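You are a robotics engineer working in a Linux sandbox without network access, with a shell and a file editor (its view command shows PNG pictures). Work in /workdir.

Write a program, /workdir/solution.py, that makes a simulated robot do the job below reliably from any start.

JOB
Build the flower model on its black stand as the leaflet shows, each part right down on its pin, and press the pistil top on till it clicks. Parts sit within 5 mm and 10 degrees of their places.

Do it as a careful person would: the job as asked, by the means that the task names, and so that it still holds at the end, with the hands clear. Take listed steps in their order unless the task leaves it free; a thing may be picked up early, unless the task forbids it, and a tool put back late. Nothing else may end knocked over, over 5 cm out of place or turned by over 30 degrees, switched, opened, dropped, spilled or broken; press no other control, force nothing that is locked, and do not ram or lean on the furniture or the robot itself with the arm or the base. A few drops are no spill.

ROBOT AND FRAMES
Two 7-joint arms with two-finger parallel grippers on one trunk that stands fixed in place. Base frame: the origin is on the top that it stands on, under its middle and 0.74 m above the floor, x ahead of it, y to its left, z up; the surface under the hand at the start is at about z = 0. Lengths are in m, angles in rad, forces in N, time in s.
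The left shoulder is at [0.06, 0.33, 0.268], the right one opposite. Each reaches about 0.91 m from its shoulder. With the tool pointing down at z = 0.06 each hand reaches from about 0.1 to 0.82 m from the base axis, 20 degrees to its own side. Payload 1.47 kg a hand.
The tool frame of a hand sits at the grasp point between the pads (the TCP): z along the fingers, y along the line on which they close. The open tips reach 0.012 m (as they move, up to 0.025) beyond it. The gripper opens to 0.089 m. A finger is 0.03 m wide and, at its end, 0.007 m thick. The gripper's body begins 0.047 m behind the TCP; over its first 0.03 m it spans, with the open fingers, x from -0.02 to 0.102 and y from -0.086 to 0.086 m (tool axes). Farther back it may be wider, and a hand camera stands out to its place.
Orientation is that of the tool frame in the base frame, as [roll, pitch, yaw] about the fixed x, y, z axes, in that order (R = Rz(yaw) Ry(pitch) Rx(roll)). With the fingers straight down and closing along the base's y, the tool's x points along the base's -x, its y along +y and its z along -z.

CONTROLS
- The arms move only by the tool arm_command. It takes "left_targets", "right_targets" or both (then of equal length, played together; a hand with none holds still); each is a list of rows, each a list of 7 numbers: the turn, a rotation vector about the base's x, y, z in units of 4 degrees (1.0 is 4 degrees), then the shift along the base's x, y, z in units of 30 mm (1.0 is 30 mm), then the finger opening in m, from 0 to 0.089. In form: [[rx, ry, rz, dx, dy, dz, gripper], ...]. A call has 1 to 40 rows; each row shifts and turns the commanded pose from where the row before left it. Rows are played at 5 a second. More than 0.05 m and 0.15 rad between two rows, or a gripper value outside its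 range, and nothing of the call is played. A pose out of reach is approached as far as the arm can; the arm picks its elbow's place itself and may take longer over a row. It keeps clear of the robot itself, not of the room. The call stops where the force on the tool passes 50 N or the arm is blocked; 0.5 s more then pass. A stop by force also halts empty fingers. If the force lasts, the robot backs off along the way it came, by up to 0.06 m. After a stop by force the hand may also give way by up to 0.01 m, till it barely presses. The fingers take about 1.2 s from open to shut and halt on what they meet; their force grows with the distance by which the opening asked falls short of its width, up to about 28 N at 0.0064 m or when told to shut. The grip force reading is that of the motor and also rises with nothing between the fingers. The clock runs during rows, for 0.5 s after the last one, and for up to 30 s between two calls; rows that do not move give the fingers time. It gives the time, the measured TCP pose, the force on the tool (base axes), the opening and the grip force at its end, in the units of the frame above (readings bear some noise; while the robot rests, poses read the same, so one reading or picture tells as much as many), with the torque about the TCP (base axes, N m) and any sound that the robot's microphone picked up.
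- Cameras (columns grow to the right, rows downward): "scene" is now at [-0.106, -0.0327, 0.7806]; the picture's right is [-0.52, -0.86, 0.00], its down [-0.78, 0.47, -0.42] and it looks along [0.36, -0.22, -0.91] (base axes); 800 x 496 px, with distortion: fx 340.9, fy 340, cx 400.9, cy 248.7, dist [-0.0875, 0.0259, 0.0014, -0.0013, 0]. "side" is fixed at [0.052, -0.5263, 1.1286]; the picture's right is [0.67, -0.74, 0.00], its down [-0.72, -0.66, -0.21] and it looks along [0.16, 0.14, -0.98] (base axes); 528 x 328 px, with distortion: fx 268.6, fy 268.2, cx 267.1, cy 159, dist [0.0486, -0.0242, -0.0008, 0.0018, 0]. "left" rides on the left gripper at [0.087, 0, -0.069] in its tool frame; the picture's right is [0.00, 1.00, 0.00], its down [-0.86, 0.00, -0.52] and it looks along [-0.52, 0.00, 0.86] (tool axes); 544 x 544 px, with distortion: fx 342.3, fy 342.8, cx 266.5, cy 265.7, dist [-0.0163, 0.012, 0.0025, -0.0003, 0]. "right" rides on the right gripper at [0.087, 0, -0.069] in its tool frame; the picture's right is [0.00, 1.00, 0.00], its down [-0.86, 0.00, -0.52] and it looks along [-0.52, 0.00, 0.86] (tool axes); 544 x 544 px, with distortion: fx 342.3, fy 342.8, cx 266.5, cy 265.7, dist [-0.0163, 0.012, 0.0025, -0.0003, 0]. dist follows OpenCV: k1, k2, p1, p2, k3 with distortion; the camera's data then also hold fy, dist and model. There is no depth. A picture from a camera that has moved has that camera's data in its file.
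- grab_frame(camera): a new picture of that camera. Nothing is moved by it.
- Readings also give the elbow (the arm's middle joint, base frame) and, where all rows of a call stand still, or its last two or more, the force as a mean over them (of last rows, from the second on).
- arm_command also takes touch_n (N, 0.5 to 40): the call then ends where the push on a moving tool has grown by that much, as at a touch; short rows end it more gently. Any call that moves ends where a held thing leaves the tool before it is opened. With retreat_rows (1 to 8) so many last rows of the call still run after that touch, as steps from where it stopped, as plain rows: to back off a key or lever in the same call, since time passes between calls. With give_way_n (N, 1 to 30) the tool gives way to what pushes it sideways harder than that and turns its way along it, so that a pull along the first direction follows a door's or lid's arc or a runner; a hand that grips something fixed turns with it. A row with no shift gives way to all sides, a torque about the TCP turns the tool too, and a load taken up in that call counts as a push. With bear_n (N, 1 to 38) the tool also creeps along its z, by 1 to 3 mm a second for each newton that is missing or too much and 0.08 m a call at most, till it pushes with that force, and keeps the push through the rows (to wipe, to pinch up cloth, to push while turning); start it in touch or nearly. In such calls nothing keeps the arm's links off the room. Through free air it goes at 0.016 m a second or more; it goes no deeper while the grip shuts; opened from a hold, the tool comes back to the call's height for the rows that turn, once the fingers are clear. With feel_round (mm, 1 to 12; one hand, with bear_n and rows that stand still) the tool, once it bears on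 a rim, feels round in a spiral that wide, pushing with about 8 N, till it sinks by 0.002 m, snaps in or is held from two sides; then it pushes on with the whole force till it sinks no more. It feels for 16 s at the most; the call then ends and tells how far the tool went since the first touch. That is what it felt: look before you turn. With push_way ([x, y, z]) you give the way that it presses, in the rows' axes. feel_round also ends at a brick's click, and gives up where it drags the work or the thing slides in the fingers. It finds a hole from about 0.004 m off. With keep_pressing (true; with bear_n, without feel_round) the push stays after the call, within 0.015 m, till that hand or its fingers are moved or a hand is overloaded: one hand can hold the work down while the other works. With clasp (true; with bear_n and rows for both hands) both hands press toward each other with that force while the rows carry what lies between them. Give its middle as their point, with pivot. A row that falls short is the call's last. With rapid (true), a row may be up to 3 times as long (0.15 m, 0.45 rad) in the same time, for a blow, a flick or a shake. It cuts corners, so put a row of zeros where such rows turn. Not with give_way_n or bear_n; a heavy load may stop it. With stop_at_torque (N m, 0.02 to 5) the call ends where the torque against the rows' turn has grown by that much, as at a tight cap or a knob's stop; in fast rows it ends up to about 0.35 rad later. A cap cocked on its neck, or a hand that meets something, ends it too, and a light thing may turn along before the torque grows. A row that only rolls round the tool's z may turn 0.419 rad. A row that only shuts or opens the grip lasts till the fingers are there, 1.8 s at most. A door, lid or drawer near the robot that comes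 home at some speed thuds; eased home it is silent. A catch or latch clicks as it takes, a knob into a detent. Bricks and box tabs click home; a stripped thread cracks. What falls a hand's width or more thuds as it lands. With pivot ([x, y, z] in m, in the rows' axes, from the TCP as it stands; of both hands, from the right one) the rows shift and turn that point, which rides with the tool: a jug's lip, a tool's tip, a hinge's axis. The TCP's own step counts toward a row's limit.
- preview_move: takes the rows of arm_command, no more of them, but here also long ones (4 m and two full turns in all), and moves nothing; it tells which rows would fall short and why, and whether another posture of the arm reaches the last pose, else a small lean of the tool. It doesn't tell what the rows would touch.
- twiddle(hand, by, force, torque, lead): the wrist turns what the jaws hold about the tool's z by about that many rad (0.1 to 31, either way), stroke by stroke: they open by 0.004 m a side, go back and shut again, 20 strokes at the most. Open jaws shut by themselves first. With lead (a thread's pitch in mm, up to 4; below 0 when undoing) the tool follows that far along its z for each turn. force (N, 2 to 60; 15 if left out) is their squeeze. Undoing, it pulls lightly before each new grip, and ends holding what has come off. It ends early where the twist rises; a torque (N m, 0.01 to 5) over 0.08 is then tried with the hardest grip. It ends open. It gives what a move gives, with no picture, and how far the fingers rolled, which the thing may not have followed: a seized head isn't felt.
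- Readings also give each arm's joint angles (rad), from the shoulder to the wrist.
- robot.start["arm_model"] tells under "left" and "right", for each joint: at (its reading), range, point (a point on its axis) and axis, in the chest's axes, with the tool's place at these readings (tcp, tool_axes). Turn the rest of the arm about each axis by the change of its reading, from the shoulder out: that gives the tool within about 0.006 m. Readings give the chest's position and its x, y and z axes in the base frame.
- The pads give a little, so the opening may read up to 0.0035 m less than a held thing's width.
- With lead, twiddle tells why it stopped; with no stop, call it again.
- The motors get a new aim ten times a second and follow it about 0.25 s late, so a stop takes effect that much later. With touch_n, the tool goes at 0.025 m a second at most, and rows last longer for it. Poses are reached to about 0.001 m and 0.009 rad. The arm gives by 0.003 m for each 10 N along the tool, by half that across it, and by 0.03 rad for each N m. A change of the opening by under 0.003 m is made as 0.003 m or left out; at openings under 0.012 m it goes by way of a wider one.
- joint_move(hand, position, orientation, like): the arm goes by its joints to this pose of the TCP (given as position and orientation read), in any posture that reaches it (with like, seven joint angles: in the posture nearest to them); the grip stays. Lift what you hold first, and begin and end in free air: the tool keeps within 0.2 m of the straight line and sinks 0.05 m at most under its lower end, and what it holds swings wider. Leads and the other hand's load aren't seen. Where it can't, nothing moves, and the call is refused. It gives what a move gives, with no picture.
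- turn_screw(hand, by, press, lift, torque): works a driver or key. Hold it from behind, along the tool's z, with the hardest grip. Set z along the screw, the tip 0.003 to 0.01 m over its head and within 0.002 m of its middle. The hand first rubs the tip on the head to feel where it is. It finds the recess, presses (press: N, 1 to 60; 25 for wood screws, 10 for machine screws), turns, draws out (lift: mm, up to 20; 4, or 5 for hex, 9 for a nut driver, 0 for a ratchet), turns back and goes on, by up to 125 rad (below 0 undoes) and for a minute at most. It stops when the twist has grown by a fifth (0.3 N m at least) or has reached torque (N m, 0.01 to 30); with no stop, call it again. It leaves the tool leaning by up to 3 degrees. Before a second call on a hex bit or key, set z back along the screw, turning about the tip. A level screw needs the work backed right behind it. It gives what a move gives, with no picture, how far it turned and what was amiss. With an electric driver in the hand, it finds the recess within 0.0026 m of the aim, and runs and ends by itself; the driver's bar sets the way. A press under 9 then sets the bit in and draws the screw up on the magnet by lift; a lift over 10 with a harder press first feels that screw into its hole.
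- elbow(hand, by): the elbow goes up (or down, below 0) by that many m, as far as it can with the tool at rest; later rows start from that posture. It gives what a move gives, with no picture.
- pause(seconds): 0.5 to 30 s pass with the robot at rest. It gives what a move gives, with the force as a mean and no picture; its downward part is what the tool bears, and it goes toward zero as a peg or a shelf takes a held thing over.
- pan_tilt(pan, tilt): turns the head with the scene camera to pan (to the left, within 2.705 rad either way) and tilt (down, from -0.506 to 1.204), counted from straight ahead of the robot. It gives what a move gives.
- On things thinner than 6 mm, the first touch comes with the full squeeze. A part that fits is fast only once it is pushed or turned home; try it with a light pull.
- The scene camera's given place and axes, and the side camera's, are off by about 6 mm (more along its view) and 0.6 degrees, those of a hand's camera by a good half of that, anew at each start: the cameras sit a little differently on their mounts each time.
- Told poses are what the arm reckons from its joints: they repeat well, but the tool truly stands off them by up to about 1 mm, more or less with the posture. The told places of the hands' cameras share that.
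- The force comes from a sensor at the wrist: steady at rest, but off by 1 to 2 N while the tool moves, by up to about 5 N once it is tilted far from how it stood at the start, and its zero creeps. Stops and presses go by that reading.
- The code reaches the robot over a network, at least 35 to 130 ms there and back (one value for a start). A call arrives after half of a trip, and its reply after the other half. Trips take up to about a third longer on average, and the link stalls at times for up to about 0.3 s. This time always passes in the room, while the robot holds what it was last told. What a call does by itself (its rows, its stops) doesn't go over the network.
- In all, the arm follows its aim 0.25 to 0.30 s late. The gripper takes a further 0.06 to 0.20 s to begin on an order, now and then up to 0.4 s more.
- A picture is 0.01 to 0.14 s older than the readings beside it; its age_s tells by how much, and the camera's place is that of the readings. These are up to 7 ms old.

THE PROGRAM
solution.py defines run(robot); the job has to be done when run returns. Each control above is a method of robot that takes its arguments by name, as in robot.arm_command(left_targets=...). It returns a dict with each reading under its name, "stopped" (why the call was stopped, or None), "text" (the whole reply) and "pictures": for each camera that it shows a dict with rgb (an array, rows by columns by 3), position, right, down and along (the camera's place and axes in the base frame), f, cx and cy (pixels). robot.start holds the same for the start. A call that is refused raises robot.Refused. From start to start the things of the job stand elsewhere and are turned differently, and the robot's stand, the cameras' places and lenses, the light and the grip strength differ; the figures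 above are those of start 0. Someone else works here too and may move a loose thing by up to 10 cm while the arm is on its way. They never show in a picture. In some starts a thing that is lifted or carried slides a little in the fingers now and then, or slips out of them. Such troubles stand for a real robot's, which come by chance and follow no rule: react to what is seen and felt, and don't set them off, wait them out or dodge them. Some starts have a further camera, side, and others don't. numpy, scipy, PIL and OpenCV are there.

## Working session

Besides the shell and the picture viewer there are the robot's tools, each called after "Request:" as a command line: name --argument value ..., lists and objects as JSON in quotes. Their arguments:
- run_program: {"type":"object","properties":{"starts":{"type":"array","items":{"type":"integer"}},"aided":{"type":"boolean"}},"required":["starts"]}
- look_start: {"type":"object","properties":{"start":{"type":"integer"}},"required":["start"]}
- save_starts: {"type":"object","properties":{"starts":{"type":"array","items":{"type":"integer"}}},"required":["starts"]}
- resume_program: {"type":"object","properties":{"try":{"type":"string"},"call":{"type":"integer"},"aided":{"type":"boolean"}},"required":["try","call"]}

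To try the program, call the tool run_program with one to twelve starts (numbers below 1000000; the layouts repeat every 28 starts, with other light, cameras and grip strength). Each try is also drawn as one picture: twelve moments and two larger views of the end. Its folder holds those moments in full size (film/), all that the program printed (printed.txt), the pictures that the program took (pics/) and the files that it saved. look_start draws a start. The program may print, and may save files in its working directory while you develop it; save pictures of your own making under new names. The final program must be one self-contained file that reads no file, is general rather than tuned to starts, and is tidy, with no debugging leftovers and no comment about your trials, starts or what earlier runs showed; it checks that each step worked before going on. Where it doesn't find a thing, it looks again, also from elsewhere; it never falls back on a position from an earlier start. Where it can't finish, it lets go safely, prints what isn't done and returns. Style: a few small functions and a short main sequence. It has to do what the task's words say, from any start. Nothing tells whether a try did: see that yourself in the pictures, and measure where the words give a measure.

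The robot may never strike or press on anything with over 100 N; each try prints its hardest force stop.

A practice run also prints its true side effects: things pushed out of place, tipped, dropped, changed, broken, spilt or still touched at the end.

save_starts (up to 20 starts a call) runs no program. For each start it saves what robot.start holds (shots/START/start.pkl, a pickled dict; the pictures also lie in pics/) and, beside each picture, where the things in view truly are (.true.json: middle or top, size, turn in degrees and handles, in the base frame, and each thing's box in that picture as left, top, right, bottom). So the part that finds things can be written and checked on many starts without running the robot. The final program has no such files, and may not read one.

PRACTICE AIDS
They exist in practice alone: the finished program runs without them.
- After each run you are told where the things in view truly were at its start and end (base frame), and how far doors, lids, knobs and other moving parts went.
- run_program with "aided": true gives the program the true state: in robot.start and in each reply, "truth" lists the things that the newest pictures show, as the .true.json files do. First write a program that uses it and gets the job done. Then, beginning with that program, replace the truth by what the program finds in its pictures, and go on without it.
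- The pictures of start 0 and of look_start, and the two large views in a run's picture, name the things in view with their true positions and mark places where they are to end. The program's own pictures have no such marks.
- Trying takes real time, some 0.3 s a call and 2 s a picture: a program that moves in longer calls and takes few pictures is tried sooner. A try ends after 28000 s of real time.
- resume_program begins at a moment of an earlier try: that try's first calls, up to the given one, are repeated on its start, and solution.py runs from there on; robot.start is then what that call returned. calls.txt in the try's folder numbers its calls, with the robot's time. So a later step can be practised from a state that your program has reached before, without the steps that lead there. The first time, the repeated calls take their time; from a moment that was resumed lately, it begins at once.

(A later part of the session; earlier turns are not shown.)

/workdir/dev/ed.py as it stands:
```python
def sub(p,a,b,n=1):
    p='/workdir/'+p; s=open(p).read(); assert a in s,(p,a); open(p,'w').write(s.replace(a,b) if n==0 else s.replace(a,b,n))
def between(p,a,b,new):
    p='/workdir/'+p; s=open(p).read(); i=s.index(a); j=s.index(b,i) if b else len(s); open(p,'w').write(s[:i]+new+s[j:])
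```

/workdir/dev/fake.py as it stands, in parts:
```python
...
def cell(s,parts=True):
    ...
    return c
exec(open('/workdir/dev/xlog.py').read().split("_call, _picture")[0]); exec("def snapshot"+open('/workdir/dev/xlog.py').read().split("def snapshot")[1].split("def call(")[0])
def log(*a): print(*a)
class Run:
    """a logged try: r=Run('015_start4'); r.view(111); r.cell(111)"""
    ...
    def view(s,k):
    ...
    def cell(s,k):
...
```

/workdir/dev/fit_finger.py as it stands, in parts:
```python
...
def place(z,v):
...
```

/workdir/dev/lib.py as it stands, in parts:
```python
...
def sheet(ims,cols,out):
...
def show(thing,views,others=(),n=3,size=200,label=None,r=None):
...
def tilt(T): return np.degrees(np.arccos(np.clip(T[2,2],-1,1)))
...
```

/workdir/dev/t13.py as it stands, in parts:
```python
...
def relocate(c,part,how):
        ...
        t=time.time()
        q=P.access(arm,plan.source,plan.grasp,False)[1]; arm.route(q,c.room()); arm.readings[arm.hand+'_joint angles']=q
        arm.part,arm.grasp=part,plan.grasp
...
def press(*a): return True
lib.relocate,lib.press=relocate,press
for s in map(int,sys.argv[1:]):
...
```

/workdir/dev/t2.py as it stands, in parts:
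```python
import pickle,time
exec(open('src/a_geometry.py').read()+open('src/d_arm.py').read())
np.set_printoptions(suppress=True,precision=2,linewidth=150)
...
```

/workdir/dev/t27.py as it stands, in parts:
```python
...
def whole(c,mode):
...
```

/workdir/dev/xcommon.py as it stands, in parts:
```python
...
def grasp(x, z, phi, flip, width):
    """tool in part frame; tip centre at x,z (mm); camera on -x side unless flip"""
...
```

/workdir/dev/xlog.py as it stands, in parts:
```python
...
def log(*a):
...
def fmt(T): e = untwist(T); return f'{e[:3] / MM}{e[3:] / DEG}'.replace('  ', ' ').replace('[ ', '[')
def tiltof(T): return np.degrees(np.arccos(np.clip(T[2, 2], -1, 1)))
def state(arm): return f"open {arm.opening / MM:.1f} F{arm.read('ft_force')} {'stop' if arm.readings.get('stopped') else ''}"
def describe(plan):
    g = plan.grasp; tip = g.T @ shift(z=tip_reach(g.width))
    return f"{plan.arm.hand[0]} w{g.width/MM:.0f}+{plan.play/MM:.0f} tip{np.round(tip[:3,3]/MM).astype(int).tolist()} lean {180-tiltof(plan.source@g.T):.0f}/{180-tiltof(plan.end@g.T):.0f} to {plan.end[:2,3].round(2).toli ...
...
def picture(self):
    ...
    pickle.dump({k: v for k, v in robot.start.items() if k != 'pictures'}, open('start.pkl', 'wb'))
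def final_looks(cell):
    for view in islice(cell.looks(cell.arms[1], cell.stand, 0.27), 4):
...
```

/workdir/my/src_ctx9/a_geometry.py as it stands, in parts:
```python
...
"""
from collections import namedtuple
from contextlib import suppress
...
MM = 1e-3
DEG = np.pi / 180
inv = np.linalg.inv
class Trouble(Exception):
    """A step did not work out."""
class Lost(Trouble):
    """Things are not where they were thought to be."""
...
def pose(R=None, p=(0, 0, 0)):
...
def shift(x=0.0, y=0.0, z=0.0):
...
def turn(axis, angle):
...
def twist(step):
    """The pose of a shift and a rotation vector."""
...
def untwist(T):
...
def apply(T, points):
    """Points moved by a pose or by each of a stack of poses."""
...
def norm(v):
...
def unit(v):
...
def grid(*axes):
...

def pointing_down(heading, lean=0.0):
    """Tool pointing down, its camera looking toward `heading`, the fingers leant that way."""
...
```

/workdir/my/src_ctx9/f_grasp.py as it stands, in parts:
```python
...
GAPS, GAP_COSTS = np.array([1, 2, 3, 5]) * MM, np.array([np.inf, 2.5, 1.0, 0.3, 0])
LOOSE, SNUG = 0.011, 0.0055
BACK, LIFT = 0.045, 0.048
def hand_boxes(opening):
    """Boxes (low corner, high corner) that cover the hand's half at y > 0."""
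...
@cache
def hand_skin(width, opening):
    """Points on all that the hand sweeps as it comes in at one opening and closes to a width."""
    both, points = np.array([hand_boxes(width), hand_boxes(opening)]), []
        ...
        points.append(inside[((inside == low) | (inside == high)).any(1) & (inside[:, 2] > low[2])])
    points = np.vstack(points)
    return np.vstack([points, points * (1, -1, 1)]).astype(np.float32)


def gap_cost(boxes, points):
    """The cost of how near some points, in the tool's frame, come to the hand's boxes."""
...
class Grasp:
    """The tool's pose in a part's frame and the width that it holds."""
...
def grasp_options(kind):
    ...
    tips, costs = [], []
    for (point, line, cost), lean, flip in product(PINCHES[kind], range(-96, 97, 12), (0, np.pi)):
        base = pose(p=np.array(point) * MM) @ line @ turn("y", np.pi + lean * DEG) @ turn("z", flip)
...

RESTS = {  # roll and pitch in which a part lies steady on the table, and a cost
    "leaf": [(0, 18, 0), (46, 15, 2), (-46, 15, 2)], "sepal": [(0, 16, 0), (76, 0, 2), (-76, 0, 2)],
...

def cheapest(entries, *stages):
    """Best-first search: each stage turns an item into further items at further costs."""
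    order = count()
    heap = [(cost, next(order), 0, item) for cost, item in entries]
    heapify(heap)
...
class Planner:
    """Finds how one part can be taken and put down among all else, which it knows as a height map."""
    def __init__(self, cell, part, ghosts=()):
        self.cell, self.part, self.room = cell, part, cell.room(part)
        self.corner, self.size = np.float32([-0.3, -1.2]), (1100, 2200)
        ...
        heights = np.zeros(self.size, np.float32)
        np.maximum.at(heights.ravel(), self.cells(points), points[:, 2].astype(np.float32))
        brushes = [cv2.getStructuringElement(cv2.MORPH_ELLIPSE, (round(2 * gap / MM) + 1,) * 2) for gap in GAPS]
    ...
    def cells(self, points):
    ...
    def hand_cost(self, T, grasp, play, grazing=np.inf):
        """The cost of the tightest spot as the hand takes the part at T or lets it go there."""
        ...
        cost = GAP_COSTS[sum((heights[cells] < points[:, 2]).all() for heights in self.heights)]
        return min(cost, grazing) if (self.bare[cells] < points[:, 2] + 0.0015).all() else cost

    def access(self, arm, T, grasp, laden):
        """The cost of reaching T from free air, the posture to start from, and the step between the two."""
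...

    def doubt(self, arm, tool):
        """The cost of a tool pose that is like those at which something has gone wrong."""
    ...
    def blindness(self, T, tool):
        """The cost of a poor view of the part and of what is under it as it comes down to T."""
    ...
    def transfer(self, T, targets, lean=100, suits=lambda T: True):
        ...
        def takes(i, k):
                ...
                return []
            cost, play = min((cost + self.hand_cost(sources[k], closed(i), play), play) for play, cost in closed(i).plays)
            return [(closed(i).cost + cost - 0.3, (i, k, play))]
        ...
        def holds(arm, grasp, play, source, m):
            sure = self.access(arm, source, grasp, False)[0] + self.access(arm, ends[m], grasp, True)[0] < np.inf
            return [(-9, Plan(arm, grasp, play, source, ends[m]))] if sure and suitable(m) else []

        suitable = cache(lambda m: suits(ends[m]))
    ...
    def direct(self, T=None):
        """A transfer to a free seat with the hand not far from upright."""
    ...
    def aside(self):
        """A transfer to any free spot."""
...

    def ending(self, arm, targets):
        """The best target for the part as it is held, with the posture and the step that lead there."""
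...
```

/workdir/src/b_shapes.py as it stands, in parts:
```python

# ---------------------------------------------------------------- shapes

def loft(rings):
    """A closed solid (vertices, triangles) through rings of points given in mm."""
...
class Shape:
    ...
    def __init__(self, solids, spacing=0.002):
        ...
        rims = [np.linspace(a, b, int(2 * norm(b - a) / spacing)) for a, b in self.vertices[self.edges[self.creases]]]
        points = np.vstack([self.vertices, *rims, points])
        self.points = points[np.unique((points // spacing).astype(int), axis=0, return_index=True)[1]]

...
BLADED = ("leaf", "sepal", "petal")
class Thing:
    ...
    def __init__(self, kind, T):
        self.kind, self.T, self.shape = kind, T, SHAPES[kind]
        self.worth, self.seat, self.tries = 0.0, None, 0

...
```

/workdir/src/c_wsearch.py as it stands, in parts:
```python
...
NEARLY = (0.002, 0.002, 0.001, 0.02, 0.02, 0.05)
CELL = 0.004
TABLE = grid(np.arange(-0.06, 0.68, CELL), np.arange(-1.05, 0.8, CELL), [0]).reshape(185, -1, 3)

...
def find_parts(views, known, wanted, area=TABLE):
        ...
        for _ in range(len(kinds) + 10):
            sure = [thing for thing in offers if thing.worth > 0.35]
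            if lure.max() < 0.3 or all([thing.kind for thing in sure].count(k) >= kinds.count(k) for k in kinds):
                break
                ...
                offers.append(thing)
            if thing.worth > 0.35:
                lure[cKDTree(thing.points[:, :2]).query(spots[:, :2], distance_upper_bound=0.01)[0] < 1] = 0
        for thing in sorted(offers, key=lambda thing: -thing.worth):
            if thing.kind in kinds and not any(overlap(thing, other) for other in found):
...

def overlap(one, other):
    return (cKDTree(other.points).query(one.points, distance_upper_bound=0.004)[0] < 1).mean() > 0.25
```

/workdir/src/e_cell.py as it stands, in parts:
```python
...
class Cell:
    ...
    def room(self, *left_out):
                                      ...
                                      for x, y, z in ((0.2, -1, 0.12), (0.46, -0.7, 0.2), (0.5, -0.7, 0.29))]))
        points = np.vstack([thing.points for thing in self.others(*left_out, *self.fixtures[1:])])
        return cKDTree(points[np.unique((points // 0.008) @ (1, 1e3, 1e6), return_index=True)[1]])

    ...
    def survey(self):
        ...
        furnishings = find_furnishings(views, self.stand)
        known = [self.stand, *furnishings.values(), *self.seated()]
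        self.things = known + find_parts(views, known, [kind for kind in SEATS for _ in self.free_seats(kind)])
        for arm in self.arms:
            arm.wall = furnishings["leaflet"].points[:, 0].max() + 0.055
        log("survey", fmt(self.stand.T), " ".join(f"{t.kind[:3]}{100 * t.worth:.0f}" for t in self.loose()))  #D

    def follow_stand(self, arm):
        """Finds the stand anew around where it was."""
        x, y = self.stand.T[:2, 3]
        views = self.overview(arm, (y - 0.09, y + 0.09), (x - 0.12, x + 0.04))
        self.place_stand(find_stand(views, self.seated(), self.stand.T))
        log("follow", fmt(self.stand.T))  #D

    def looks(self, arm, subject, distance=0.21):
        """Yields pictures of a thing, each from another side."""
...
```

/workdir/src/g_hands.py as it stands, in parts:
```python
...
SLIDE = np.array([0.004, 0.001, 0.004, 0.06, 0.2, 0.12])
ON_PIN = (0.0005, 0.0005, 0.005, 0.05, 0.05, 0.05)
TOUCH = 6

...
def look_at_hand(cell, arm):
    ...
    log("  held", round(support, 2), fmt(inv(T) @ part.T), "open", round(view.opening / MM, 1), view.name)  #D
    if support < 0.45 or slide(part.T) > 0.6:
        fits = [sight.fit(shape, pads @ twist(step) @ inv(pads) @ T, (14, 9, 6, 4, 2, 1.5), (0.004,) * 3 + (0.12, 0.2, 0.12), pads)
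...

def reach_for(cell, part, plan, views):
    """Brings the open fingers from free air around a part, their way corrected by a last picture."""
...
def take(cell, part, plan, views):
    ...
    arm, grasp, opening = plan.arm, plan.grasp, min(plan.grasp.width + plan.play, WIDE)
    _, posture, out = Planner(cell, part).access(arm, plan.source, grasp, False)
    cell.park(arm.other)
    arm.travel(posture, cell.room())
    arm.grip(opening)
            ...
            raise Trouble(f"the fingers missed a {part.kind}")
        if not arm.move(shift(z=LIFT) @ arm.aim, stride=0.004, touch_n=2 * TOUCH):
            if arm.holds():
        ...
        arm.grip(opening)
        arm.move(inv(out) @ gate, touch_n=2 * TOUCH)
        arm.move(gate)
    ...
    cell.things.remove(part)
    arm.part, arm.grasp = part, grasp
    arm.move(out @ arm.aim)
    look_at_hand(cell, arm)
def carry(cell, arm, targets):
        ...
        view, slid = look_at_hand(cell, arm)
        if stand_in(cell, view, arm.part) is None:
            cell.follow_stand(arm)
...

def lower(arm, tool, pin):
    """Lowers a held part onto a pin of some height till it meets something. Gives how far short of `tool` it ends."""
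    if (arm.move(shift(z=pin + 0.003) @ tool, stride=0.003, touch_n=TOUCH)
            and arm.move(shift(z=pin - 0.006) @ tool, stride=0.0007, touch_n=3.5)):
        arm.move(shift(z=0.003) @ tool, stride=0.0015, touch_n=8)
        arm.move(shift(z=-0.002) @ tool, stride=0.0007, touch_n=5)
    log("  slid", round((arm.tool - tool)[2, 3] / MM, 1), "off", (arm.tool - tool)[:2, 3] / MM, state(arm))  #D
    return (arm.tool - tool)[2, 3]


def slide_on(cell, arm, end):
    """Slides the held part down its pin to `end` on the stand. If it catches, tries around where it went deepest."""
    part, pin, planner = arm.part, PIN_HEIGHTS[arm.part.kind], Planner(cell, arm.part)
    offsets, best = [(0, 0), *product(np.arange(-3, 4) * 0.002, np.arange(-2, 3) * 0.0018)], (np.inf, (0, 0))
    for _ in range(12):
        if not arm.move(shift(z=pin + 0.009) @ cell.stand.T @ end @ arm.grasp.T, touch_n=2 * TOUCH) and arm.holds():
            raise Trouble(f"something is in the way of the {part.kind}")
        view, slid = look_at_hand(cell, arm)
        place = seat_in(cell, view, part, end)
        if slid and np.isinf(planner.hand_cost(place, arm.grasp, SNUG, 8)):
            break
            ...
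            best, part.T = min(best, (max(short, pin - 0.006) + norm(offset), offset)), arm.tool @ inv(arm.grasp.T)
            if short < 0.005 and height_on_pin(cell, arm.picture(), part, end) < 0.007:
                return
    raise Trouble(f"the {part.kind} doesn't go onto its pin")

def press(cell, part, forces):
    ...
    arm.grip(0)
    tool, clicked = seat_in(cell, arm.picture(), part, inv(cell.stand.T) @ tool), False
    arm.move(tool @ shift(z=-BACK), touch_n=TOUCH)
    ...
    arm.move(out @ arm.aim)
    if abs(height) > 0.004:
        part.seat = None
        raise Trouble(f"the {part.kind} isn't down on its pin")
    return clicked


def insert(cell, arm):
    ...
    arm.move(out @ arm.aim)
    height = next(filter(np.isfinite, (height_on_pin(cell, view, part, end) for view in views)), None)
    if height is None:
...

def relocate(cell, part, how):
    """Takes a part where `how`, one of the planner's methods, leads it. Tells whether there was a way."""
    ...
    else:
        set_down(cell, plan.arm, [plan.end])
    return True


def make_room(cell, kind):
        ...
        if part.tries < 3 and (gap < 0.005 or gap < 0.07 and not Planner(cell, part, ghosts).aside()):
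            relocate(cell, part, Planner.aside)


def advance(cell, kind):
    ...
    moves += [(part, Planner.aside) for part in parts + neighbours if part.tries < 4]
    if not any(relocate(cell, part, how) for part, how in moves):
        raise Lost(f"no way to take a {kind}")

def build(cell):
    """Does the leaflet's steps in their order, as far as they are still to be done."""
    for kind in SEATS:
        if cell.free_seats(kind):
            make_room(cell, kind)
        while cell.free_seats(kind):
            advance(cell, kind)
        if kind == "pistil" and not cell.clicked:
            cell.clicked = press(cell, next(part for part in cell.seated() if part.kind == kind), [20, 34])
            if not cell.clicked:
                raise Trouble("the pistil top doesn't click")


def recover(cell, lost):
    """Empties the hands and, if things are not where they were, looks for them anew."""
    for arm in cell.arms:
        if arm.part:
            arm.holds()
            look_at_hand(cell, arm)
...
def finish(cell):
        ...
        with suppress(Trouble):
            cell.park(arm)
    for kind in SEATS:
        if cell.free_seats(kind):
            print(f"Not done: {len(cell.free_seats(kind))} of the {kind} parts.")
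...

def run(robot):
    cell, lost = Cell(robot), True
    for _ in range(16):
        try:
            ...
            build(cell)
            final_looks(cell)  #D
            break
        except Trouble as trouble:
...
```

```bash
cd /workdir/dev && PYTHONPATH=. python - <<'EOF'
from ed import *
# ---- search
between('src/c_wsearch.py','        for thing in sorted(offers, key=lambda thing: -thing.worth):','def overlap','''        found += choose(offers, kinds, found)
    return found


def choose(offers, wanted, found=()):
    """The best of some fits, as many as are wanted of each kind and no two in one place."""
    chosen = []
    for thing in sorted(offers, key=lambda thing: -thing.worth):
        if thing.kind in lacking(wanted, chosen) and not any(overlap(thing, other) for other in [*found, *chosen]):
            chosen.append(thing)
    return chosen


def lacking(wanted, found):
    return list((Counter(wanted) - Counter(thing.kind for thing in found)).elements())


''')
sub('src/c_wsearch.py','''            sure = [thing for thing in offers if thing.worth > 0.35]
            if lure.max() < 0.3 or all([thing.kind for thing in sure].count(k) >= kinds.count(k) for k in kinds):''','''            sure = [thing for thing in offers if thing.worth > SURE]
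            if lure.max() < 0.3 or not lacking(kinds, sure):''')
sub('src/c_wsearch.py','            if thing.worth > 0.35:','            if thing.worth > SURE:')
sub('src/c_wsearch.py','CELL = 0.004\n','SURE, CELL = 0.35, 0.004\n')
sub('src/a_geometry.py','from collections import namedtuple','from collections import Counter, namedtuple')
sub('src/b_shapes.py','self.worth, self.seat, self.tries = 0.0, None, 0','self.worth, self.seat, self.raised, self.tries = 0.0, None, 0.0, 0')
# ---- cell
between('src/e_cell.py','        known = [self.stand, *furnishings.values(), *self.seated()]','        log("survey"','''        for arm in self.arms:
            arm.wall = furnishings["leaflet"].points[:, 0].max() + 0.055
        near = self.audit() if self.things else []
        known = [self.stand, *furnishings.values(), *self.seated()]
        wanted = [kind for kind in SEATS for _ in self.free_seats(kind)]
        offers = find_parts(views, known, wanted)
        sure = [part for part in offers if part.worth > SURE]
        for floor in (0, 0.02, 0.04, 0.06, 0.08, 0.1) if near else ():
            area = grid(*np.arange(-45, 46) * CELL + self.stand.T[:2, 3:], [floor]).reshape(91, 91, 3)
            offers += find_parts(near, known + sure, lacking(wanted, sure), area)
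        self.things = known + choose(offers, wanted)
''')
sub('src/e_cell.py','''    def looks(self, arm, subject, distance=0.21):''','''    def stand_in(self, views, part=None):
        """Where close pictures have the stand, or None if they show that it isn't there. `part` may be anywhere."""
        sight, shape = Sight(views, [part] if part else []), assembly(set(self.seated()) - {part})
        T = sight.fit(shape, self.stand.T, (4, 2, 1.5), (0.001, 0.001, 0.001, 0.002, 0.002, 0.006))
        support, shown = sight.support(shape, T), len(sight.rows(shape, T, 2))
        if support < 0.5 and shown > 100:
            pushed = sight.fit(shape, self.stand.T, (10, 7, 5, 3, 2, 1.5), (0.005, 0.005, 0.0005, 0.002, 0.002, 0.03))
            if sight.support(shape, pushed) > support + 0.04:
                T, support = pushed, sight.support(shape, pushed)
        log("  stand", round(support, 2), shown, fmt(inv(self.stand.T) @ T))  #D
        if support > 0.22 and shown > 50:
            return T
        return self.stand.T if shown < 150 else None

    def seat_in(self, views, seat, part=None):
        """Where close pictures have a place on the stand. What is known of the stand is brought up to date."""
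        T = self.stand_in(views, part)
        if T is None:
            raise Lost("the stand is no longer where it was")
        self.place_stand(shift(*T[:2, 3]) @ turn("z", np.arctan2(T[1, 0], T[0, 0])))
        return T @ seat

    def height_on_pin(self, views, part, place):
        """How far above its place pictures show a part: infinite if it isn't on that pin, NaN if it is hidden."""
        sight = Sight(views, {self.stand, *self.seated()} - {part})
        starts = [shift(z=z) @ place for z in np.arange(5) * 0.004]
        T = max((sight.fit(part.shape, T, (4, 2, 1.5), ON_PIN, T) for T in starts),
                key=lambda T: sight.support(part.shape, T))
        off, support = untwist(inv(place) @ T), sight.support(part.shape, T)
        log("  on pin", round(support, 2), fmt(inv(place) @ T), part.kind, len(sight.rows(part.shape, place, 2)), views[0].name)  #D
        if support > 0.25 and norm(off[:2]) < 0.003 and norm(off[3:]) < 9 * DEG:
            return off[2]
        return np.inf if len(sight.rows(part.shape, place, 2)) > 20 else np.nan

    def audit(self):
        """Sees from several sides which pins bear a part, and how far down it sits. Gives the pictures."""
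        arm = min(self.arms, key=lambda arm: norm(arm.chain.shoulder - self.stand.centre))
        views = list(islice(self.looks(arm, self.stand, 0.27), 4))
        T, kind = self.seat_in(views, pose()), next(filter(self.free_seats, SEATS), None)
        for seat in self.free_seats(kind) if kind else ():
            part = Thing(kind, T @ seat)
            if colour_share(part, Sight(views, self.seated())) > 0.4 and self.height_on_pin(views, part, part.T) < 0.012:
                part.seat = seat
                self.things.append(part)
        for part in self.seated():
            if part.kind != "core" or self.free_seats("pistil"):
                part.raised = self.height_on_pin(views, part, T @ part.seat)
                if np.isinf(part.raised):
                    self.things.remove(part)
        return views

    def looks(self, arm, subject, distance=0.21):''')
sub('src/c_wsearch.py','SURE, CELL =','ON_PIN = (0.0005, 0.0005, 0.005, 0.05, 0.05, 0.05)\nSURE, CELL =')
# ---- hands
sub('src/g_hands.py','ON_PIN = (0.0005, 0.0005, 0.005, 0.05, 0.05, 0.05)\n','')
between('src/g_hands.py','    if support < 0.45 or slide(part.T) > 0.6:','def reach_for','''    for scale, doubt in ((1, support < 0.45 or slide(part.T) > 0.6), (2.5, True)):
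        if doubt and (scale == 1 or support < 0.38):
            fits = [sight.fit(shape, pads @ twist(step) @ inv(pads) @ T, (14, 9, 6, 4, 2, 1.5), (0.004,) * 3 + (0.12, 0.2, 0.12), pads)
                    for step in np.random.default_rng(0).normal(0, SLIDE * (scale, 1, scale, 1, scale, 1), (150, 6))]
            rated = [(sight.support(shape, fit), fit) for fit in fits if pinched(view, shape, fit)]
            if rated: log("  SLID?", round(max(r[0] for r in rated), 2), fmt(inv(T) @ max(rated, key=lambda r: r[0])[1]), len(rated))  #D
            _, part.T = max([(max(0.33, support + 0.08), part.T)] + rated, key=lambda each: each[0])
            support = sight.support(shape, part.T)
    arm.grasp, part.worth = Grasp(inv(part.T) @ view.tool, view.opening + 0.0007), support
    return view, slide(part.T) > 0.8


''')
sub('src/g_hands.py','''    for scale, doubt in ((1, support < 0.45 or slide(part.T) > 0.6), (2.5, True)):
        if doubt and (scale == 1 or support < 0.38):''','''    for scale, enough in ((1, 0.45 if slide(part.T) < 0.6 else 1), (2.5, 0.36)):
        if support < enough:''')
sub('src/g_hands.py','''    _, posture, out = Planner(cell, part).access(arm, plan.source, grasp, False)
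    cell.park(arm.other)
    arm.travel(posture, cell.room())''','''    cell.park(arm.other)
    arm.travel(plan.posture, cell.room())''')
sub('src/g_hands.py','if not arm.move(shift(z=LIFT) @ arm.aim, stride=0.004, touch_n=2 * TOUCH):','if not arm.move(plan.lift @ arm.aim, stride=0.004, touch_n=2 * TOUCH):')
sub('src/g_hands.py','''        arm.move(inv(out) @ gate, touch_n=2 * TOUCH)''','''        arm.move(inv(plan.out) @ gate, touch_n=2 * TOUCH)''')
sub('src/g_hands.py','''    arm.part, arm.grasp = part, grasp
    arm.move(out @ arm.aim)''','''    arm.part, arm.grasp = part, grasp
    arm.move(plan.out @ arm.aim)''')
sub('src/g_hands.py','if stand_in(cell, view, arm.part) is None:','if cell.stand_in([view], arm.part) is None:')
between('src/g_hands.py','def lower(','def slide_on','''def lower(arm, tool, pin):
    """Lowers a held part onto a pin of some height till it meets something. Gives how far short of `tool` it ends."""
    def short():
        return (arm.tool - tool)[2, 3]

    if arm.move(shift(z=pin + 0.003) @ tool, stride=0.003, touch_n=TOUCH):
        if not arm.move(shift(z=pin - 0.006) @ tool, stride=0.0007, touch_n=3.5):
            log("  caught", round(short() / MM, 1))  #D
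            arm.feel(short() - pin + 0.007, touch_n=4 if arm.part.kind in BLADED else 7, give_way_n=1.5)
        if short() > pin - 0.005 and arm.part.kind in ("cup", "core"):
            log("  feels", round(short() / MM, 1))  #D
            arm.feel(0, bear_n=6, feel_round=5, push_way=[0, 0, -1])
        for height, stride, force in ((0.003, 0.0015, 8), (-0.002, 0.0007, 5)):
            if height < short() < pin - 0.004:
                arm.move(shift(z=height - (arm.aim - tool)[2, 3]) @ arm.aim, stride=stride, touch_n=force)
    log("  slid", round(short() / MM, 1), "off", (arm.tool - tool)[:2, 3] / MM, state(arm))  #D
    return short()


''')
sub('src/g_hands.py','''        place = seat_in(cell, view, part, end)
        if slid and np.isinf(planner.hand_cost(place, arm.grasp, SNUG, 8)):''','''        place = cell.seat_in([view], end, part)
        if part.worth < 0.25 or slid and np.isinf(planner.hand_cost(place, arm.grasp, SNUG, 8)):''')
sub('src/g_hands.py','''            if short < 0.005 and height_on_pin(cell, arm.picture(), part, end) < 0.007:
                return
''','''            if short < 0.005 and not height_in(cell, arm.picture(), part, end) > 0.007:
                return
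''')
sub('src/g_hands.py','''def slide_on(''','''def height_in(cell, view, part, seat):
    """How far above a seat one picture shows a part."""
    return cell.height_on_pin([view], part, cell.seat_in([view], seat, part))


def slide_on(''')
sub('src/g_hands.py','seat_in(cell, arm.picture(), part, inv(cell.stand.T) @ tool), False','cell.seat_in([arm.picture()], inv(cell.stand.T) @ tool, part), False')
sub('src/g_hands.py','''    if abs(height) > 0.004:
        part.seat = None
        raise Trouble(f"the {part.kind} isn't down on its pin")
    return clicked
''','''    part.raised = max(0, height - 0.001)
    if height < -0.006:
        raise Lost(f"the {part.kind} isn't on its pin")
    return clicked
''')
between('src/g_hands.py','    height = next(filter(np.isfinite','\n\n# ------','''    part.raised = next(filter(np.isfinite, (height_in(cell, view, part, end) for view in views)), None)
    if part.raised is None:
        part.seat, part.raised = None, 0.0
        raise Lost(f"the {part.kind} hasn't stayed on its pin")


def settle(cell):
    """Presses down the parts that stand too high on their pins. One that stays high is to be set on anew."""
    for part in cell.seated():
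        if part.raised > 0.0036 and (part.kind != "pistil" or cell.clicked):
            press(cell, part, [TOUCH])
            if part.raised > 0.005:
                part.T, part.seat = shift(z=part.raised) @ part.T, None
            part.raised = 0.0
''')
sub('src/g_hands.py','''        set_down(cell, plan.arm, [plan.end])
    return True''','''        set_down(cell, plan.arm, [plan.end])
    if how in (Planner.aside, Planner.pull_out):
        cell.inspect(plan.arm, part)
    return True''')
sub('src/g_hands.py','''            relocate(cell, part, Planner.aside)
''','''            any(relocate(cell, part, how) for how in (Planner.aside, Planner.pull_out))
''')
sub('src/g_hands.py','''    if not any(relocate(cell, part, how) for part, how in moves):''','''    moves += [(part, Planner.pull_out) for part in parts if part.tries < 6]
    if not any(relocate(cell, part, how) for part, how in moves):''')
between('src/g_hands.py','def build(cell):','def recover','''def build(cell):
    """Does the leaflet's steps in their order, as far as they are still to be done, and checks the whole."""
    settle(cell)
    for kind in SEATS:
        if cell.free_seats(kind):
            make_room(cell, kind)
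        while cell.free_seats(kind):
            advance(cell, kind)
            settle(cell)
        if kind == "pistil" and not cell.clicked:
            click(cell, next(part for part in cell.seated() if part.kind == kind))
    cell.audit()
    settle(cell)
    if any(map(cell.free_seats, SEATS)):
        raise Lost("a part is no longer on its pin")


''')
sub('src/g_hands.py','''def relocate(''','''def click(cell, pistil):
    """Presses the pistil top on till it clicks."""
    cell.clicked = press(cell, pistil, [20, 34])
    if not cell.clicked:
        if pistil.raised > 0.003:
            pistil.T, pistil.seat = shift(z=pistil.raised) @ pistil.T, None
        raise Trouble("the pistil top doesn't click")


def relocate(''')
sub('src/g_hands.py','''            final_looks(cell)  #D
''','''            log("COMPLETE")  #D
''')
sub('src/g_hands.py','''            cell.park(arm)
''','''            cell.park(arm)
            arm.grip(WIDE)
''')
sub('src/g_hands.py','for _ in range(16):','for _ in range(20):')
between('dev/xlog.py','def final_looks','def run(','')
# ---- planner
sub('src/f_grasp.py','range(-96, 97, 12)','range(-180, 180, 12)')
between('src/f_grasp.py','RESTS = {','\n\n\ndef cheapest','''RESTS = {  # roll and pitch in which a part lies steady on the table or from which it tips upright, and a cost
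    "leaf": [(0, 18, 0), (46, 15, 2), (-46, 15, 2), (0, -40, 3), (80, 0, 4), (-80, 0, 4)],
    "sepal": [(0, 16, 0), (76, 0, 2), (-76, 0, 2), (0, -40, 3), (88, 0, 3), (-88, 0, 3)],
    "petal": [(0, 32, 0), (0, -25, 3), (0, 105, 4), (80, 0, 4), (-80, 0, 4)],
    "pistil": [(0, 0, 0), (0, 96, 0)], "core": [(0, 0, 0), (0, 90, 2)],
    "cup": [(0, 0, 0), (0, 40, 3), (0, 84, 4)], "stamen": [(0, 92, 0), (0, 0, 0)]}
KEEP_OFF = ((0, 76, 50), (0, 72, 85), (-70, 55, 90), (0, 68, 125), (0, 63, 300))  # x, radius, height about a column
Plan = namedtuple("Plan", "arm grasp play source end posture out lift")''')
sub('src/f_grasp.py','''        self.cell, self.part, self.room = cell, part, cell.room(part)''','''        self.cell, self.part, self.room, self.under = cell, part, cell.room(part), None''')
sub('src/f_grasp.py','''        np.maximum.at(heights.ravel()''','''        for column, (x, radius, height) in product(cell.fixtures[1:], KEEP_OFF):
            i, j = np.unravel_index(self.cells(apply(column.T, [(x * MM, 0, 0)]))[0], self.size)
            cv2.circle(heights, (int(j), int(i)), radius, height * MM, -1)
        np.maximum.at(heights.ravel()''')
between('src/f_grasp.py','    def access(self','    def doubt','''    def pull_cost(self, T, grasp, play):
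        """The cost of reaching in under things for the part at T and of drawing it out the same way."""
        tool, opening = T @ grasp.T, min(grasp.width + play, WIDE)
        boxes = np.vstack([hand_boxes(grasp.width), hand_boxes(opening)]) + [(0, 0, -2.5 * BACK), (0, 0, 0)]
        lowest = apply(tool, hand_skin(round(grasp.width, 3), round(opening, 3)))[:, 2].min()
        cost = GAP_COSTS[np.searchsorted(GAPS, lowest)]
        cost = cost if np.isinf(cost) else max(cost, gap_cost(boxes, apply(inv(tool), self.under.data)))
        if np.isinf(cost):
            return cost
        swept = apply(T, self.part.shape.points[::2]) - np.arange(0.008, 0.1, 0.005)[:, None, None] * tool[:3, 2]
        return cost + 0.1 * (self.under.query(swept, distance_upper_bound=0.002)[0] < 1).sum()

    def lift(self, tool, laden=False):
        """The step by which the part comes off its place."""
        return shift(z=LIFT) if laden or self.under is None else pose(p=(0, 0, 0.002) - BACK * tool[:3, 2])

    def access(self, arm, T, grasp, laden):
        """The cost of reaching T from free air, the posture to start from, and the step between the two."""
        tool = T @ grasp.T
        load = apply(inv(grasp.T), self.part.shape.samples[:40 if laden else 0])
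        away = unit(min(((tool - thing.T)[:3, 3] * (1, 1, 0) for thing in self.cell.fixtures), key=norm))
        lift = self.lift(tool, laden)
        ends = [tool @ shift(z=-BACK), lift @ tool][::-1 if laden else 1]
        steps = [0.065 * unit(lift[:3, 3]), 0.06 * away + (0, 0, 0.05), 0.09 * away + (0, 0, 0.015)]
        for extra, step in enumerate(steps if laden or self.under is None else steps[:1]):
            out = pose(p=step)
            posture, cost = arm.postures([out @ ends[0], tool, out @ ends[1]], self.room, load)
            if posture is not None:
                return 0.6 * cost + 0.3 * extra + self.doubt(arm, tool) + laden * self.blindness(T, tool), posture, out
        return np.inf, None, None

''')
sub('src/f_grasp.py','''            cost, play = min((cost + self.hand_cost(sources[k], closed(i), play), play) for play, cost in closed(i).plays)''','''            rate = self.hand_cost if self.under is None else self.pull_cost
            cost, play = min((cost + rate(sources[k], closed(i), play), play) for play, cost in closed(i).plays)''')
sub('src/f_grasp.py','''            sure = self.access(arm, source, grasp, False)[0] + self.access(arm, ends[m], grasp, True)[0] < np.inf
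            return [(-9, Plan(arm, grasp, play, source, ends[m]))] if sure and suitable(m) else []
''','''            cost, posture, out = self.access(arm, source, grasp, False)
            if cost + self.access(arm, ends[m], grasp, True)[0] == np.inf or not suitable(m):
                return []
            return [(-9, Plan(arm, grasp, play, source, ends[m], posture, out, self.lift(source @ grasp.T)))]
''')
sub('src/f_grasp.py','''    def ending(self''','''    def pull_out(self):
        """A transfer to any free spot for a part that lies under something."""
        points = np.vstack([thing.points for thing in self.cell.others(self.part)])
        self.under = cKDTree(thinned(points[norm(points - self.part.centre) < 0.33], 0.003))
        return self.aside()

    def ending(self''')
sub('src/e_cell.py','''        points = np.vstack([thing.points for thing in self.others(*left_out, *self.fixtures[1:])])
        return cKDTree(points[np.unique((points // 0.008) @ (1, 1e3, 1e6), return_index=True)[1]])''','''        return cKDTree(thinned(np.vstack([thing.points for thing in self.others(*left_out, *self.fixtures[1:])]), 0.008))''')
sub('src/b_shapes.py','''        points = np.vstack([self.vertices, *rims, points])
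        self.points = points[np.unique((points // spacing).astype(int), axis=0, return_index=True)[1]]''','''        self.points = thinned(np.vstack([self.vertices, *rims, points]), spacing)''')
sub('src/a_geometry.py','''def pointing_down''','''def thinned(points, spacing):
    """One point of each cube of a lattice."""
    return points[np.unique((points // spacing) @ (1e8, 1e4, 1), return_index=True)[1]]


def pointing_down''')
sub('dev/t13.py','q=P.access(arm,plan.source,plan.grasp,False)[1];','q=plan.posture;')
sub('dev/t13.py','lib.relocate,lib.press=relocate,press','lib.relocate,lib.press=relocate,press; Cell.audit=lambda c:[]')
EOF
export OMP_NUM_THREADS=1; (timeout 550 python t13.py 8 0 > /tmp/a 2>&1 & timeout 550 python t13.py 4 2 >/tmp/b 2>&1; wait); cat /tmp/a /tmp/b | cut -c1-150
```

```text
layout 8
  aside leaf 19 64 r w4+11 tip[48, -10, 34] lean 16/37 to [0.42, 0.35] 3s
  detour leaf 19 48 l w12+6 tip[8, 0, 26] lean 56/42 to [0.08, 0.15] 2s
   no free way for the left arm
   no press for leaf
  aside leaf 20 48 l w24+11 tip[-8, 7, 4] lean 3/3 to [0.42, 0.32] 4s
   slow route 12
  detour leaf 20 48 l w12+11 tip[-9, 0, 12] lean 45/6 to [0.53, 0.28] 2s
   slow route 3
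   no press for leaf
   slow route 15
  pull_out cup 23 0 r w33+11 tip[-11, 0, 14] lean 36/36 to [0.5, -0.35] 80s
   slow route 6
  direct core 24 0 r w19+11 tip[0, 0, 14] lean 0/0 to [0.22, -0.11] 16s
  direct pistil 22 2 r w19+11 tip[0, 0, 54] lean 2/0 to [0.22, -0.11] 0s
  detour petal 8 38 l w13+11 tip[-4, 0, 5] lean 14/8 to [0.45, 0.29] 1s
   slow route 8
  time 375
layout 0
  aside sepal 20 24 r w25+11 tip[31, 0, 20] lean 2/8 to [0.53, 0.04] 2s
   no press for leaf
  aside leaf 18 50 r w24+11 tip[-8, 7, 4] lean 3/3 to [0.52, 0.17] 3s
  detour leaf 18 48 l w12+11 tip[-9, 0, 12] lean 45/6 to [0.17, -0.17] 2s
   no press for leaf
  aside core 24 74 r w24+6 tip[0, 13, 12] lean 24/18 to [0.54, -0.01] 3s
  detour core 24 90 l w19+11 tip[9, 0, 12] lean 66/24 to [0.54, 0.1] 2s
  direct pistil 21 96 r w8+11 tip[3, 0, 30] lean 36/60 to [0.37, -0.26] 3s
   slow route 4
  time 111
layout 4
   no press for leaf
  aside leaf 21 49 r w5+11 tip[53, -11, 35] lean 34/35 to [0.52, -0.46] 3s
  detour leaf 21 48 r w12+11 tip[-9, 0, 12] lean 45/6 to [0.13, 0.13] 2s
   no press for leaf
  direct cup 23 0 r w33+11 tip[11, 0, 12] lean 24/24 to [0.34, -0.04] 6s
  direct pistil 22 98 r w8+11 tip[3, 0, 30] lean 38/60 to [0.34, -0.04] 3s
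  time 79
layout 2
  aside cup 23 0 r w33+11 tip[0, 0, 5] lean 0/0 to [0.52, -0.56] 0s
   no press for leaf
  aside leaf 22 77 r w4+11 tip[48, 10, 34] lean 3/37 to [-0.0, -0.65] 3s
  detour leaf 22 48 r w12+11 tip[-9, 0, 12] lean 45/6 to [0.52, -0.66] 1s
   no press for leaf
  sideways sepal 21 75 r w6+11 tip[29, 3, 27] lean 24/76 to [0.3, -0.32] 1s
  aside stamen 14 0 r w15+11 tip[0, 0, 45] lean 0/0 to [0.04, -0.64] 0s
  direct pistil 16 97 r w19+11 tip[3, 0, 57] lean 49/48 to [0.31, -0.26] 4s
   slow route 13
  detour petal 6 32 r w13+11 tip[-1, 0, 5] lean 4/4 to [0.01, -0.58] 1s
  time 145
```

```bash
cd /workdir/dev && grep -h "END real" ../runs/021_start*/log.txt ../runs/025*/log.txt | tr '\n' ';'; export OMP_NUM_THREADS=1; cat > t30.py <<'EOF'
from fake import *
for s in range(14):
    c=cell(s)
    print(s,[(p.kind,c.things.index(p),round(1000*d),round(tilt(p.T))) for p in c.loose() for d in [min(norm((p.centre-f.T[:3,3])[:2]) for f in c.fixtures)] if d<0.15])
c=cell(8); p=c.things[23]; print(p.centre,c.stand.T[:3,3],[ (t.kind) for t in c.around(p,0.08)])
t=time.time(); pl=Planner(c,p).direct(); print(pl and describe(pl),time.time()-t)
t=time.time(); pl=Planner(c,p).aside(); print(pl and describe(pl),time.time()-t)
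EOF
python t30.py
```

```text
971 2392 END real 4474 cpu 432;1129 2216 END real 4083 cpu 347;837 1635 END real 3213 cpu 221;797 1495 END real 2974 cpu 168;940 2096 END real 3859 cpu 249;856 2006 END real 3773 cpu 556;892 1639 END real 3229 cpu 221;1173 2722 END real 4996 cpu 477;1528 3077 END real 5819 cpu 327;722 1678 END real 3250 cpu 513;588 1016 END real 2119 cpu 84;959 1954 END real 4410 cpu 504;0 [('cup', 23, 125, 0), ('core', 24, 108, 74)]
1 [('sepal', 16, 150, 16), ('cup', 23, 116, 0)]
2 []
3 [('petal', 9, 128, 33), ('sepal', 15, 147, 17)]
4 [('cup', 23, 127, 0)]
5 [('petal', 6, 128, 30), ('sepal', 17, 99, 16), ('pistil', 22, 113, 97)]
6 []
7 [('cup', 23, 111, 0)]
8 [('sepal', 15, 125, 17), ('cup', 23, 80, 0)]
9 [('sepal', 21, 121, 13), ('core', 24, 149, 90)]
10 [('petal', 9, 123, 34), ('pistil', 21, 117, 87), ('cup', 23, 142, 0)]
11 [('cup', 23, 135, 0)]
12 [('petal', 6, 136, 38), ('pistil', 18, 138, 98), ('sepal', 22, 96, 16), ('cup', 23, 133, 0)]
13 [('leaf', 16, 142, 23)]
[ 0.1 -0.4  0. ] [ 0.2 -0.1  0. ] ['column']
None 9.880481958389282
None 13.478620052337646
```

```bash
cd /workdir/dev && PYTHONPATH=. python - <<'EOF'
from ed import *
between('src/f_grasp.py','        for column, (x, radius, height) in product','        np.maximum.at(','')
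sub('src/f_grasp.py','KEEP_OFF = ((0, 76, 50), (0, 72, 85), (-70, 55, 90), (0, 68, 125), (0, 63, 300))  # x, radius, height about a column\n','KEEP_OFF = (0.05, 0.11, 0.15), (0.076, 0.068, 0.062)  # heights, and how far the robot keeps its hands off a column there\n')
sub('src/f_grasp.py','''        return min(cost, grazing) if (self.bare[cells] < points[:, 2] + 0.0015).all() else cost
''','''        if (self.bare[cells] < points[:, 2] + 0.0015).all():
            cost = min(cost, grazing)
        for column in self.cell.fixtures[1:]:
            if cost < np.inf and norm((T - column.T)[:2, 3]) < 0.3:
                gap = (norm(points[:, :2] - column.T[:2, 3]) - np.interp(points[:, 2], *KEEP_OFF)).min()
                cost += np.inf if gap < -0.008 else 10 * ramp(gap, 0.004, -0.008)
        return cost
''')
sub('src/f_grasp.py','''        """A transfer to any free spot for a part that lies under something."""
''','''        """A transfer to any free spot for a part that lies under the flower or in it."""
        if norm(self.part.centre - self.cell.stand.centre) > 0.24:
            return None
''')
sub('src/f_grasp.py','''< 0.33], 0.003))''','''< 0.3], 0.004))''')
sub('src/f_grasp.py','''        boxes = np.vstack([hand_boxes(grasp.width), hand_boxes(opening)]) + [(0, 0, -2.5 * BACK), (0, 0, 0)]
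        lowest = apply(tool, hand_skin(round(grasp.width, 3), round(opening, 3)))[:, 2].min()
        cost = GAP_COSTS[np.searchsorted(GAPS, lowest)]
        cost = cost if np.isinf(cost) else max(cost, gap_cost(boxes, apply(inv(tool), self.under.data)))
        if np.isinf(cost):
            return cost
''','''        skin = apply(tool, hand_skin(round(grasp.width, 3), round(opening, 3)))
        cost = GAP_COSTS[np.searchsorted(GAPS, skin[:, 2].min())]
        if np.isinf(cost) or (self.under.query(skin[::7], distance_upper_bound=0.001)[0] < 1).any():
            return np.inf
        cost = max(cost, gap_cost(sweep_boxes(grasp.width, opening, 2.5 * BACK), apply(inv(tool), self.under.data)))
        if np.isinf(cost):
            return cost
''')
between('src/f_grasp.py','@cache\ndef hand_skin','    points = np.vstack(points)','''def sweep_boxes(width, opening, way):
    """Boxes that cover all that the hand sweeps as it comes some way in at one opening and closes to a width."""
    both = np.array([hand_boxes(width), hand_boxes(opening)])
    return np.stack([both[:, :, 0].min(0) - (0, 0, way), both[:, :, 1].max(0)], 1)


@cache
def hand_skin(width, opening):
    """Points on the sides and ends of those boxes."""
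    points = []
    for (low, high), step in zip(sweep_boxes(width, opening, BACK), (3, 4, 7, 7, 9, 12, 9, 9, 12)):
        inside = grid(*[np.linspace(a, b, 2 + int((b - a) / MM / step)) for a, b in zip(low, high)])
        points.append(inside[((inside == low) | (inside == high)).any(1) & (inside[:, 2] > low[2])])
''')
EOF
cat > t30.py <<'EOF'
from fake import *
for s,i in [(8,23),(8,15),(0,24),(0,23),(5,17),(5,22),(12,22),(7,23),(10,21),(1,23)]:
    c=cell(s); p=c.things[i]
    for how in (Planner.direct,Planner.detour,Planner.aside):
        t=time.time(); P=Planner(c,p); pl=how(P)
        if pl:
            pts=apply(pl.source@pl.grasp.T,hand_skin(round(pl.grasp.width,3),round(pl.grasp.width+pl.play,3)))
            gap=min((norm(pts[:,:2]-f.T[:2,3])-np.interp(pts[:,2],*KEEP_OFF)).min() for f in c.fixtures[1:])
            print(s,p.kind,how.__name__,describe(pl),'gap',round(gap/MM,1),round(time.time()-t)); break
        print(s,p.kind,how.__name__,None,round(time.time()-t))
EOF
cat > t31.py <<'EOF'
"""hanging petal of 021_start4, cup on pin of 025_start3"""
from fake import *
r=Run('021_start4'); ks=sorted(r.recs)[-3:]; c=r.cell(ks[-1]); views=[r.view(k) for k in ks]
Cell.looks=lambda *a: iter(views)
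lib.log=lambda *a:None
t=time.time(); c.audit(); print([ (k,len(c.free_seats(k))) for k in SEATS],[round(p.raised/MM,1) for p in c.seated()],time.time()-t)
known=list(c.things); offers=[]
for floor in (0, 0.02, 0.04, 0.06, 0.08, 0.1):
    area = grid(*np.arange(-45, 46) * CELL + c.stand.T[:2, 3:], [floor]).reshape(91, 91, 3)
    t=time.time(); f=find_parts(views,known,['petal'],area); offers+=f; print(floor,[(round(p.worth,2),p.centre.round(3).tolist(),round(tilt(p.T))) for p in f],round(time.time()-t,1))
p=choose(offers,['petal'])[0]; c.things.append(p)
sheet(show(p,views,known,3,300),3,'/workdir/my/v.png')
for how in (Planner.direct,Planner.aside,Planner.pull_out):
    t=time.time(); pl=how(Planner(c,p)); print(how.__name__,pl and describe(pl),round(time.time()-t))
EOF
export OMP_NUM_THREADS=1; (timeout 550 python t30.py > /tmp/a 2>&1 & timeout 550 python t31.py >/tmp/b 2>&1; wait); cat /tmp/a /tmp/b | cut -c1-200
```

```text
8 cup direct r w33+11 tip[4, 0, 8] lean 24/24 to [0.22, -0.11] gap -4.9 10
8 sepal direct l w25+11 tip[36, 0, 22] lean 29/12 to [0.25, -0.16] gap 5.0 1
0 core direct r w19+11 tip[1, 0, 16] lean 50/24 to [0.37, -0.26] gap -6.2 2
0 cup direct l w33+11 tip[-7, 0, 13] lean 24/24 to [0.37, -0.26] gap 18.1 7
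5 sepal direct r w12+11 tip[-4, 0, 11] lean 20/36 to [0.28, -0.15] gap 13.9 2
5 pistil direct r w8+11 tip[5, 0, 30] lean 49/48 to [0.3, -0.09] gap 13.3 5
12 sepal direct l w12+11 tip[-4, 0, 11] lean 20/36 to [0.37, 0.07] gap 189.0 1
7 cup direct r w33+11 tip[-11, 0, 12] lean 24/24 to [0.33, -0.25] gap 6.7 7
10 pistil direct r w8+11 tip[6, 0, 30] lean 51/36 to [0.25, 0.01] gap 17.9 5
1 cup direct r w33+11 tip[-11, 0, 12] lean 24/24 to [0.32, -0.12] gap 8.6 7
[('leaf', 0), ('sepal', 0), ('cup', 0), ('core', 0), ('pistil', 0), ('stamen', 0), ('petal', 1)] [np.float64(0.2), np.float64(0.4), np.float64(0.1), np.float64(0.6), np.float64(0.7), np.float64(0.2), 
0 [(np.float64(0.42), [0.276, 0.005, 0.044], 79)] 3.1
0.02 [] 1.2
0.04 [] 0.5
0.06 [] 2.6
0.08 [] 1.3
0.1 [] 2.0
direct None 4
aside None 9
pull_out None 5
```

View /workdir/my/v.png

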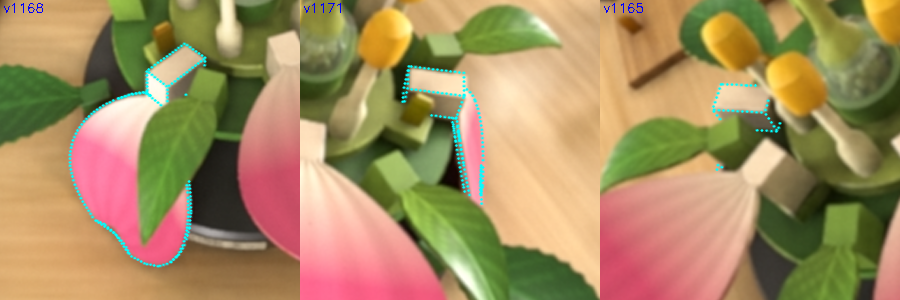

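```bash
cd /workdir/dev && python - <<'EOF'
from fake import *
r=Run('021_start8'); c=r.cell(60); print([(p.kind,p.centre.round(3).tolist()) for p in c.loose(['cup'])],[f.T[:2,3] for f in c.fixtures])
EOF
```

```text
[('cup', [0.052, -0.412, 0.013])] [array([0., 0.]), array([0.1, 0.3]), array([ 0.1, -0.3])]
```

```bash
cd /workdir/dev && PYTHONPATH=. python - <<'EOF'
from ed import *
sub('src/f_grasp.py','''                cost += np.inf if gap < -0.008 else 10 * ramp(gap, 0.004, -0.008)''','''                cost += np.inf if gap < self.leeway else 10 * ramp(gap, 0.004, -0.008)''')
sub('src/f_grasp.py','''self.room, self.under = cell, part, cell.room(part), None''','''self.room, self.under, self.leeway = cell, part, cell.room(part), None, 0.001''')
sub('src/f_grasp.py','''    def ending(self''','''    def squeeze(self):
        """A transfer to any free spot that tries how near to a column the robot lets its hand come."""
        self.leeway = -0.009
        return self.aside()

    def ending(self''')
sub('src/g_hands.py','''    moves += [(part, Planner.pull_out) for part in parts if part.tries < 6]''','''    moves += [(part, how) for how in (Planner.pull_out, Planner.squeeze) for part in parts if part.tries < 8]''')
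sub('src/g_hands.py','''    if how in (Planner.aside, Planner.pull_out):
        cell.inspect(plan.arm, part)
''','''        if how is not Planner.detour:
            cell.inspect(plan.arm, part)
''')
EOF
cat > t26.py <<'EOF'
import resource
def m(s): print(s,resource.getrusage(resource.RUSAGE_SELF).ru_maxrss//1024,round(time.process_time()))
from fake import *
m('import')
r=Run('021_start3'); ks=sorted(r.recs)[:16]; views=[r.view(k) for k in ks]; m('views')
for h in ('left','right'):
    vs=[v for v in views if v.side==h]; cam=Camera(); old=vs[0].camera.mount
    for v in vs: v.camera=cam
    cam.calibrate(vs); print(fmt(inv(old)@cam.mount))
m('cal')
T=find_stand(views,[]); st=Thing('stand',T); m('stand'); f=find_furnishings(views,st); m('furn')
P=find_parts(views,[st,*f.values()],[k for k in SEATS for _ in SEATS[k]]); m('parts'); print(len(P),[round(float(p.worth),2) for p in P])
del views
c=r.cell(60); p=c.loose(['petal'])[0]; Planner(c,p).direct(); m('plan'); Planner(c,c.loose(['cup'])[0]).aside(); m('aside')
EOF
OMP_NUM_THREADS=1 python t26.py; grep survey ../runs/021_start3/log.txt | head -1; free -m
```

```text
import 154 1
views 238 2
[-0. -0. 0.][-0. 0. -0.]
[0.1 0. -0. ][0. -0. 0.]
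cal 239 3
stand 244 5
furn 249 6
parts 276 38
20 [0.68, 0.67, 0.65, 0.63, 0.51, 0.69, 0.67, 0.63, 0.57, 0.53, 0.8, 0.8, 0.78, 0.78, 0.76, 0.73, 0.66, 0.63, 0.55, 0.7]
plan 285 39
aside 304 43
39 47 survey [325.3 -435.7  0.6][0.2 -0.1 -99. ] pet69 pet68 pet68 pet63 pet55 sta73 sta70 sta66 sta59 sta56 sep81 sep80 cup79 lea77 sep77 sep73 lea68 pis64 sep56 cor70
               total        used        free      shared  buff/cache   available
Mem:            3984         360        3455          13         399        3624
Swap:              0           0           0
```

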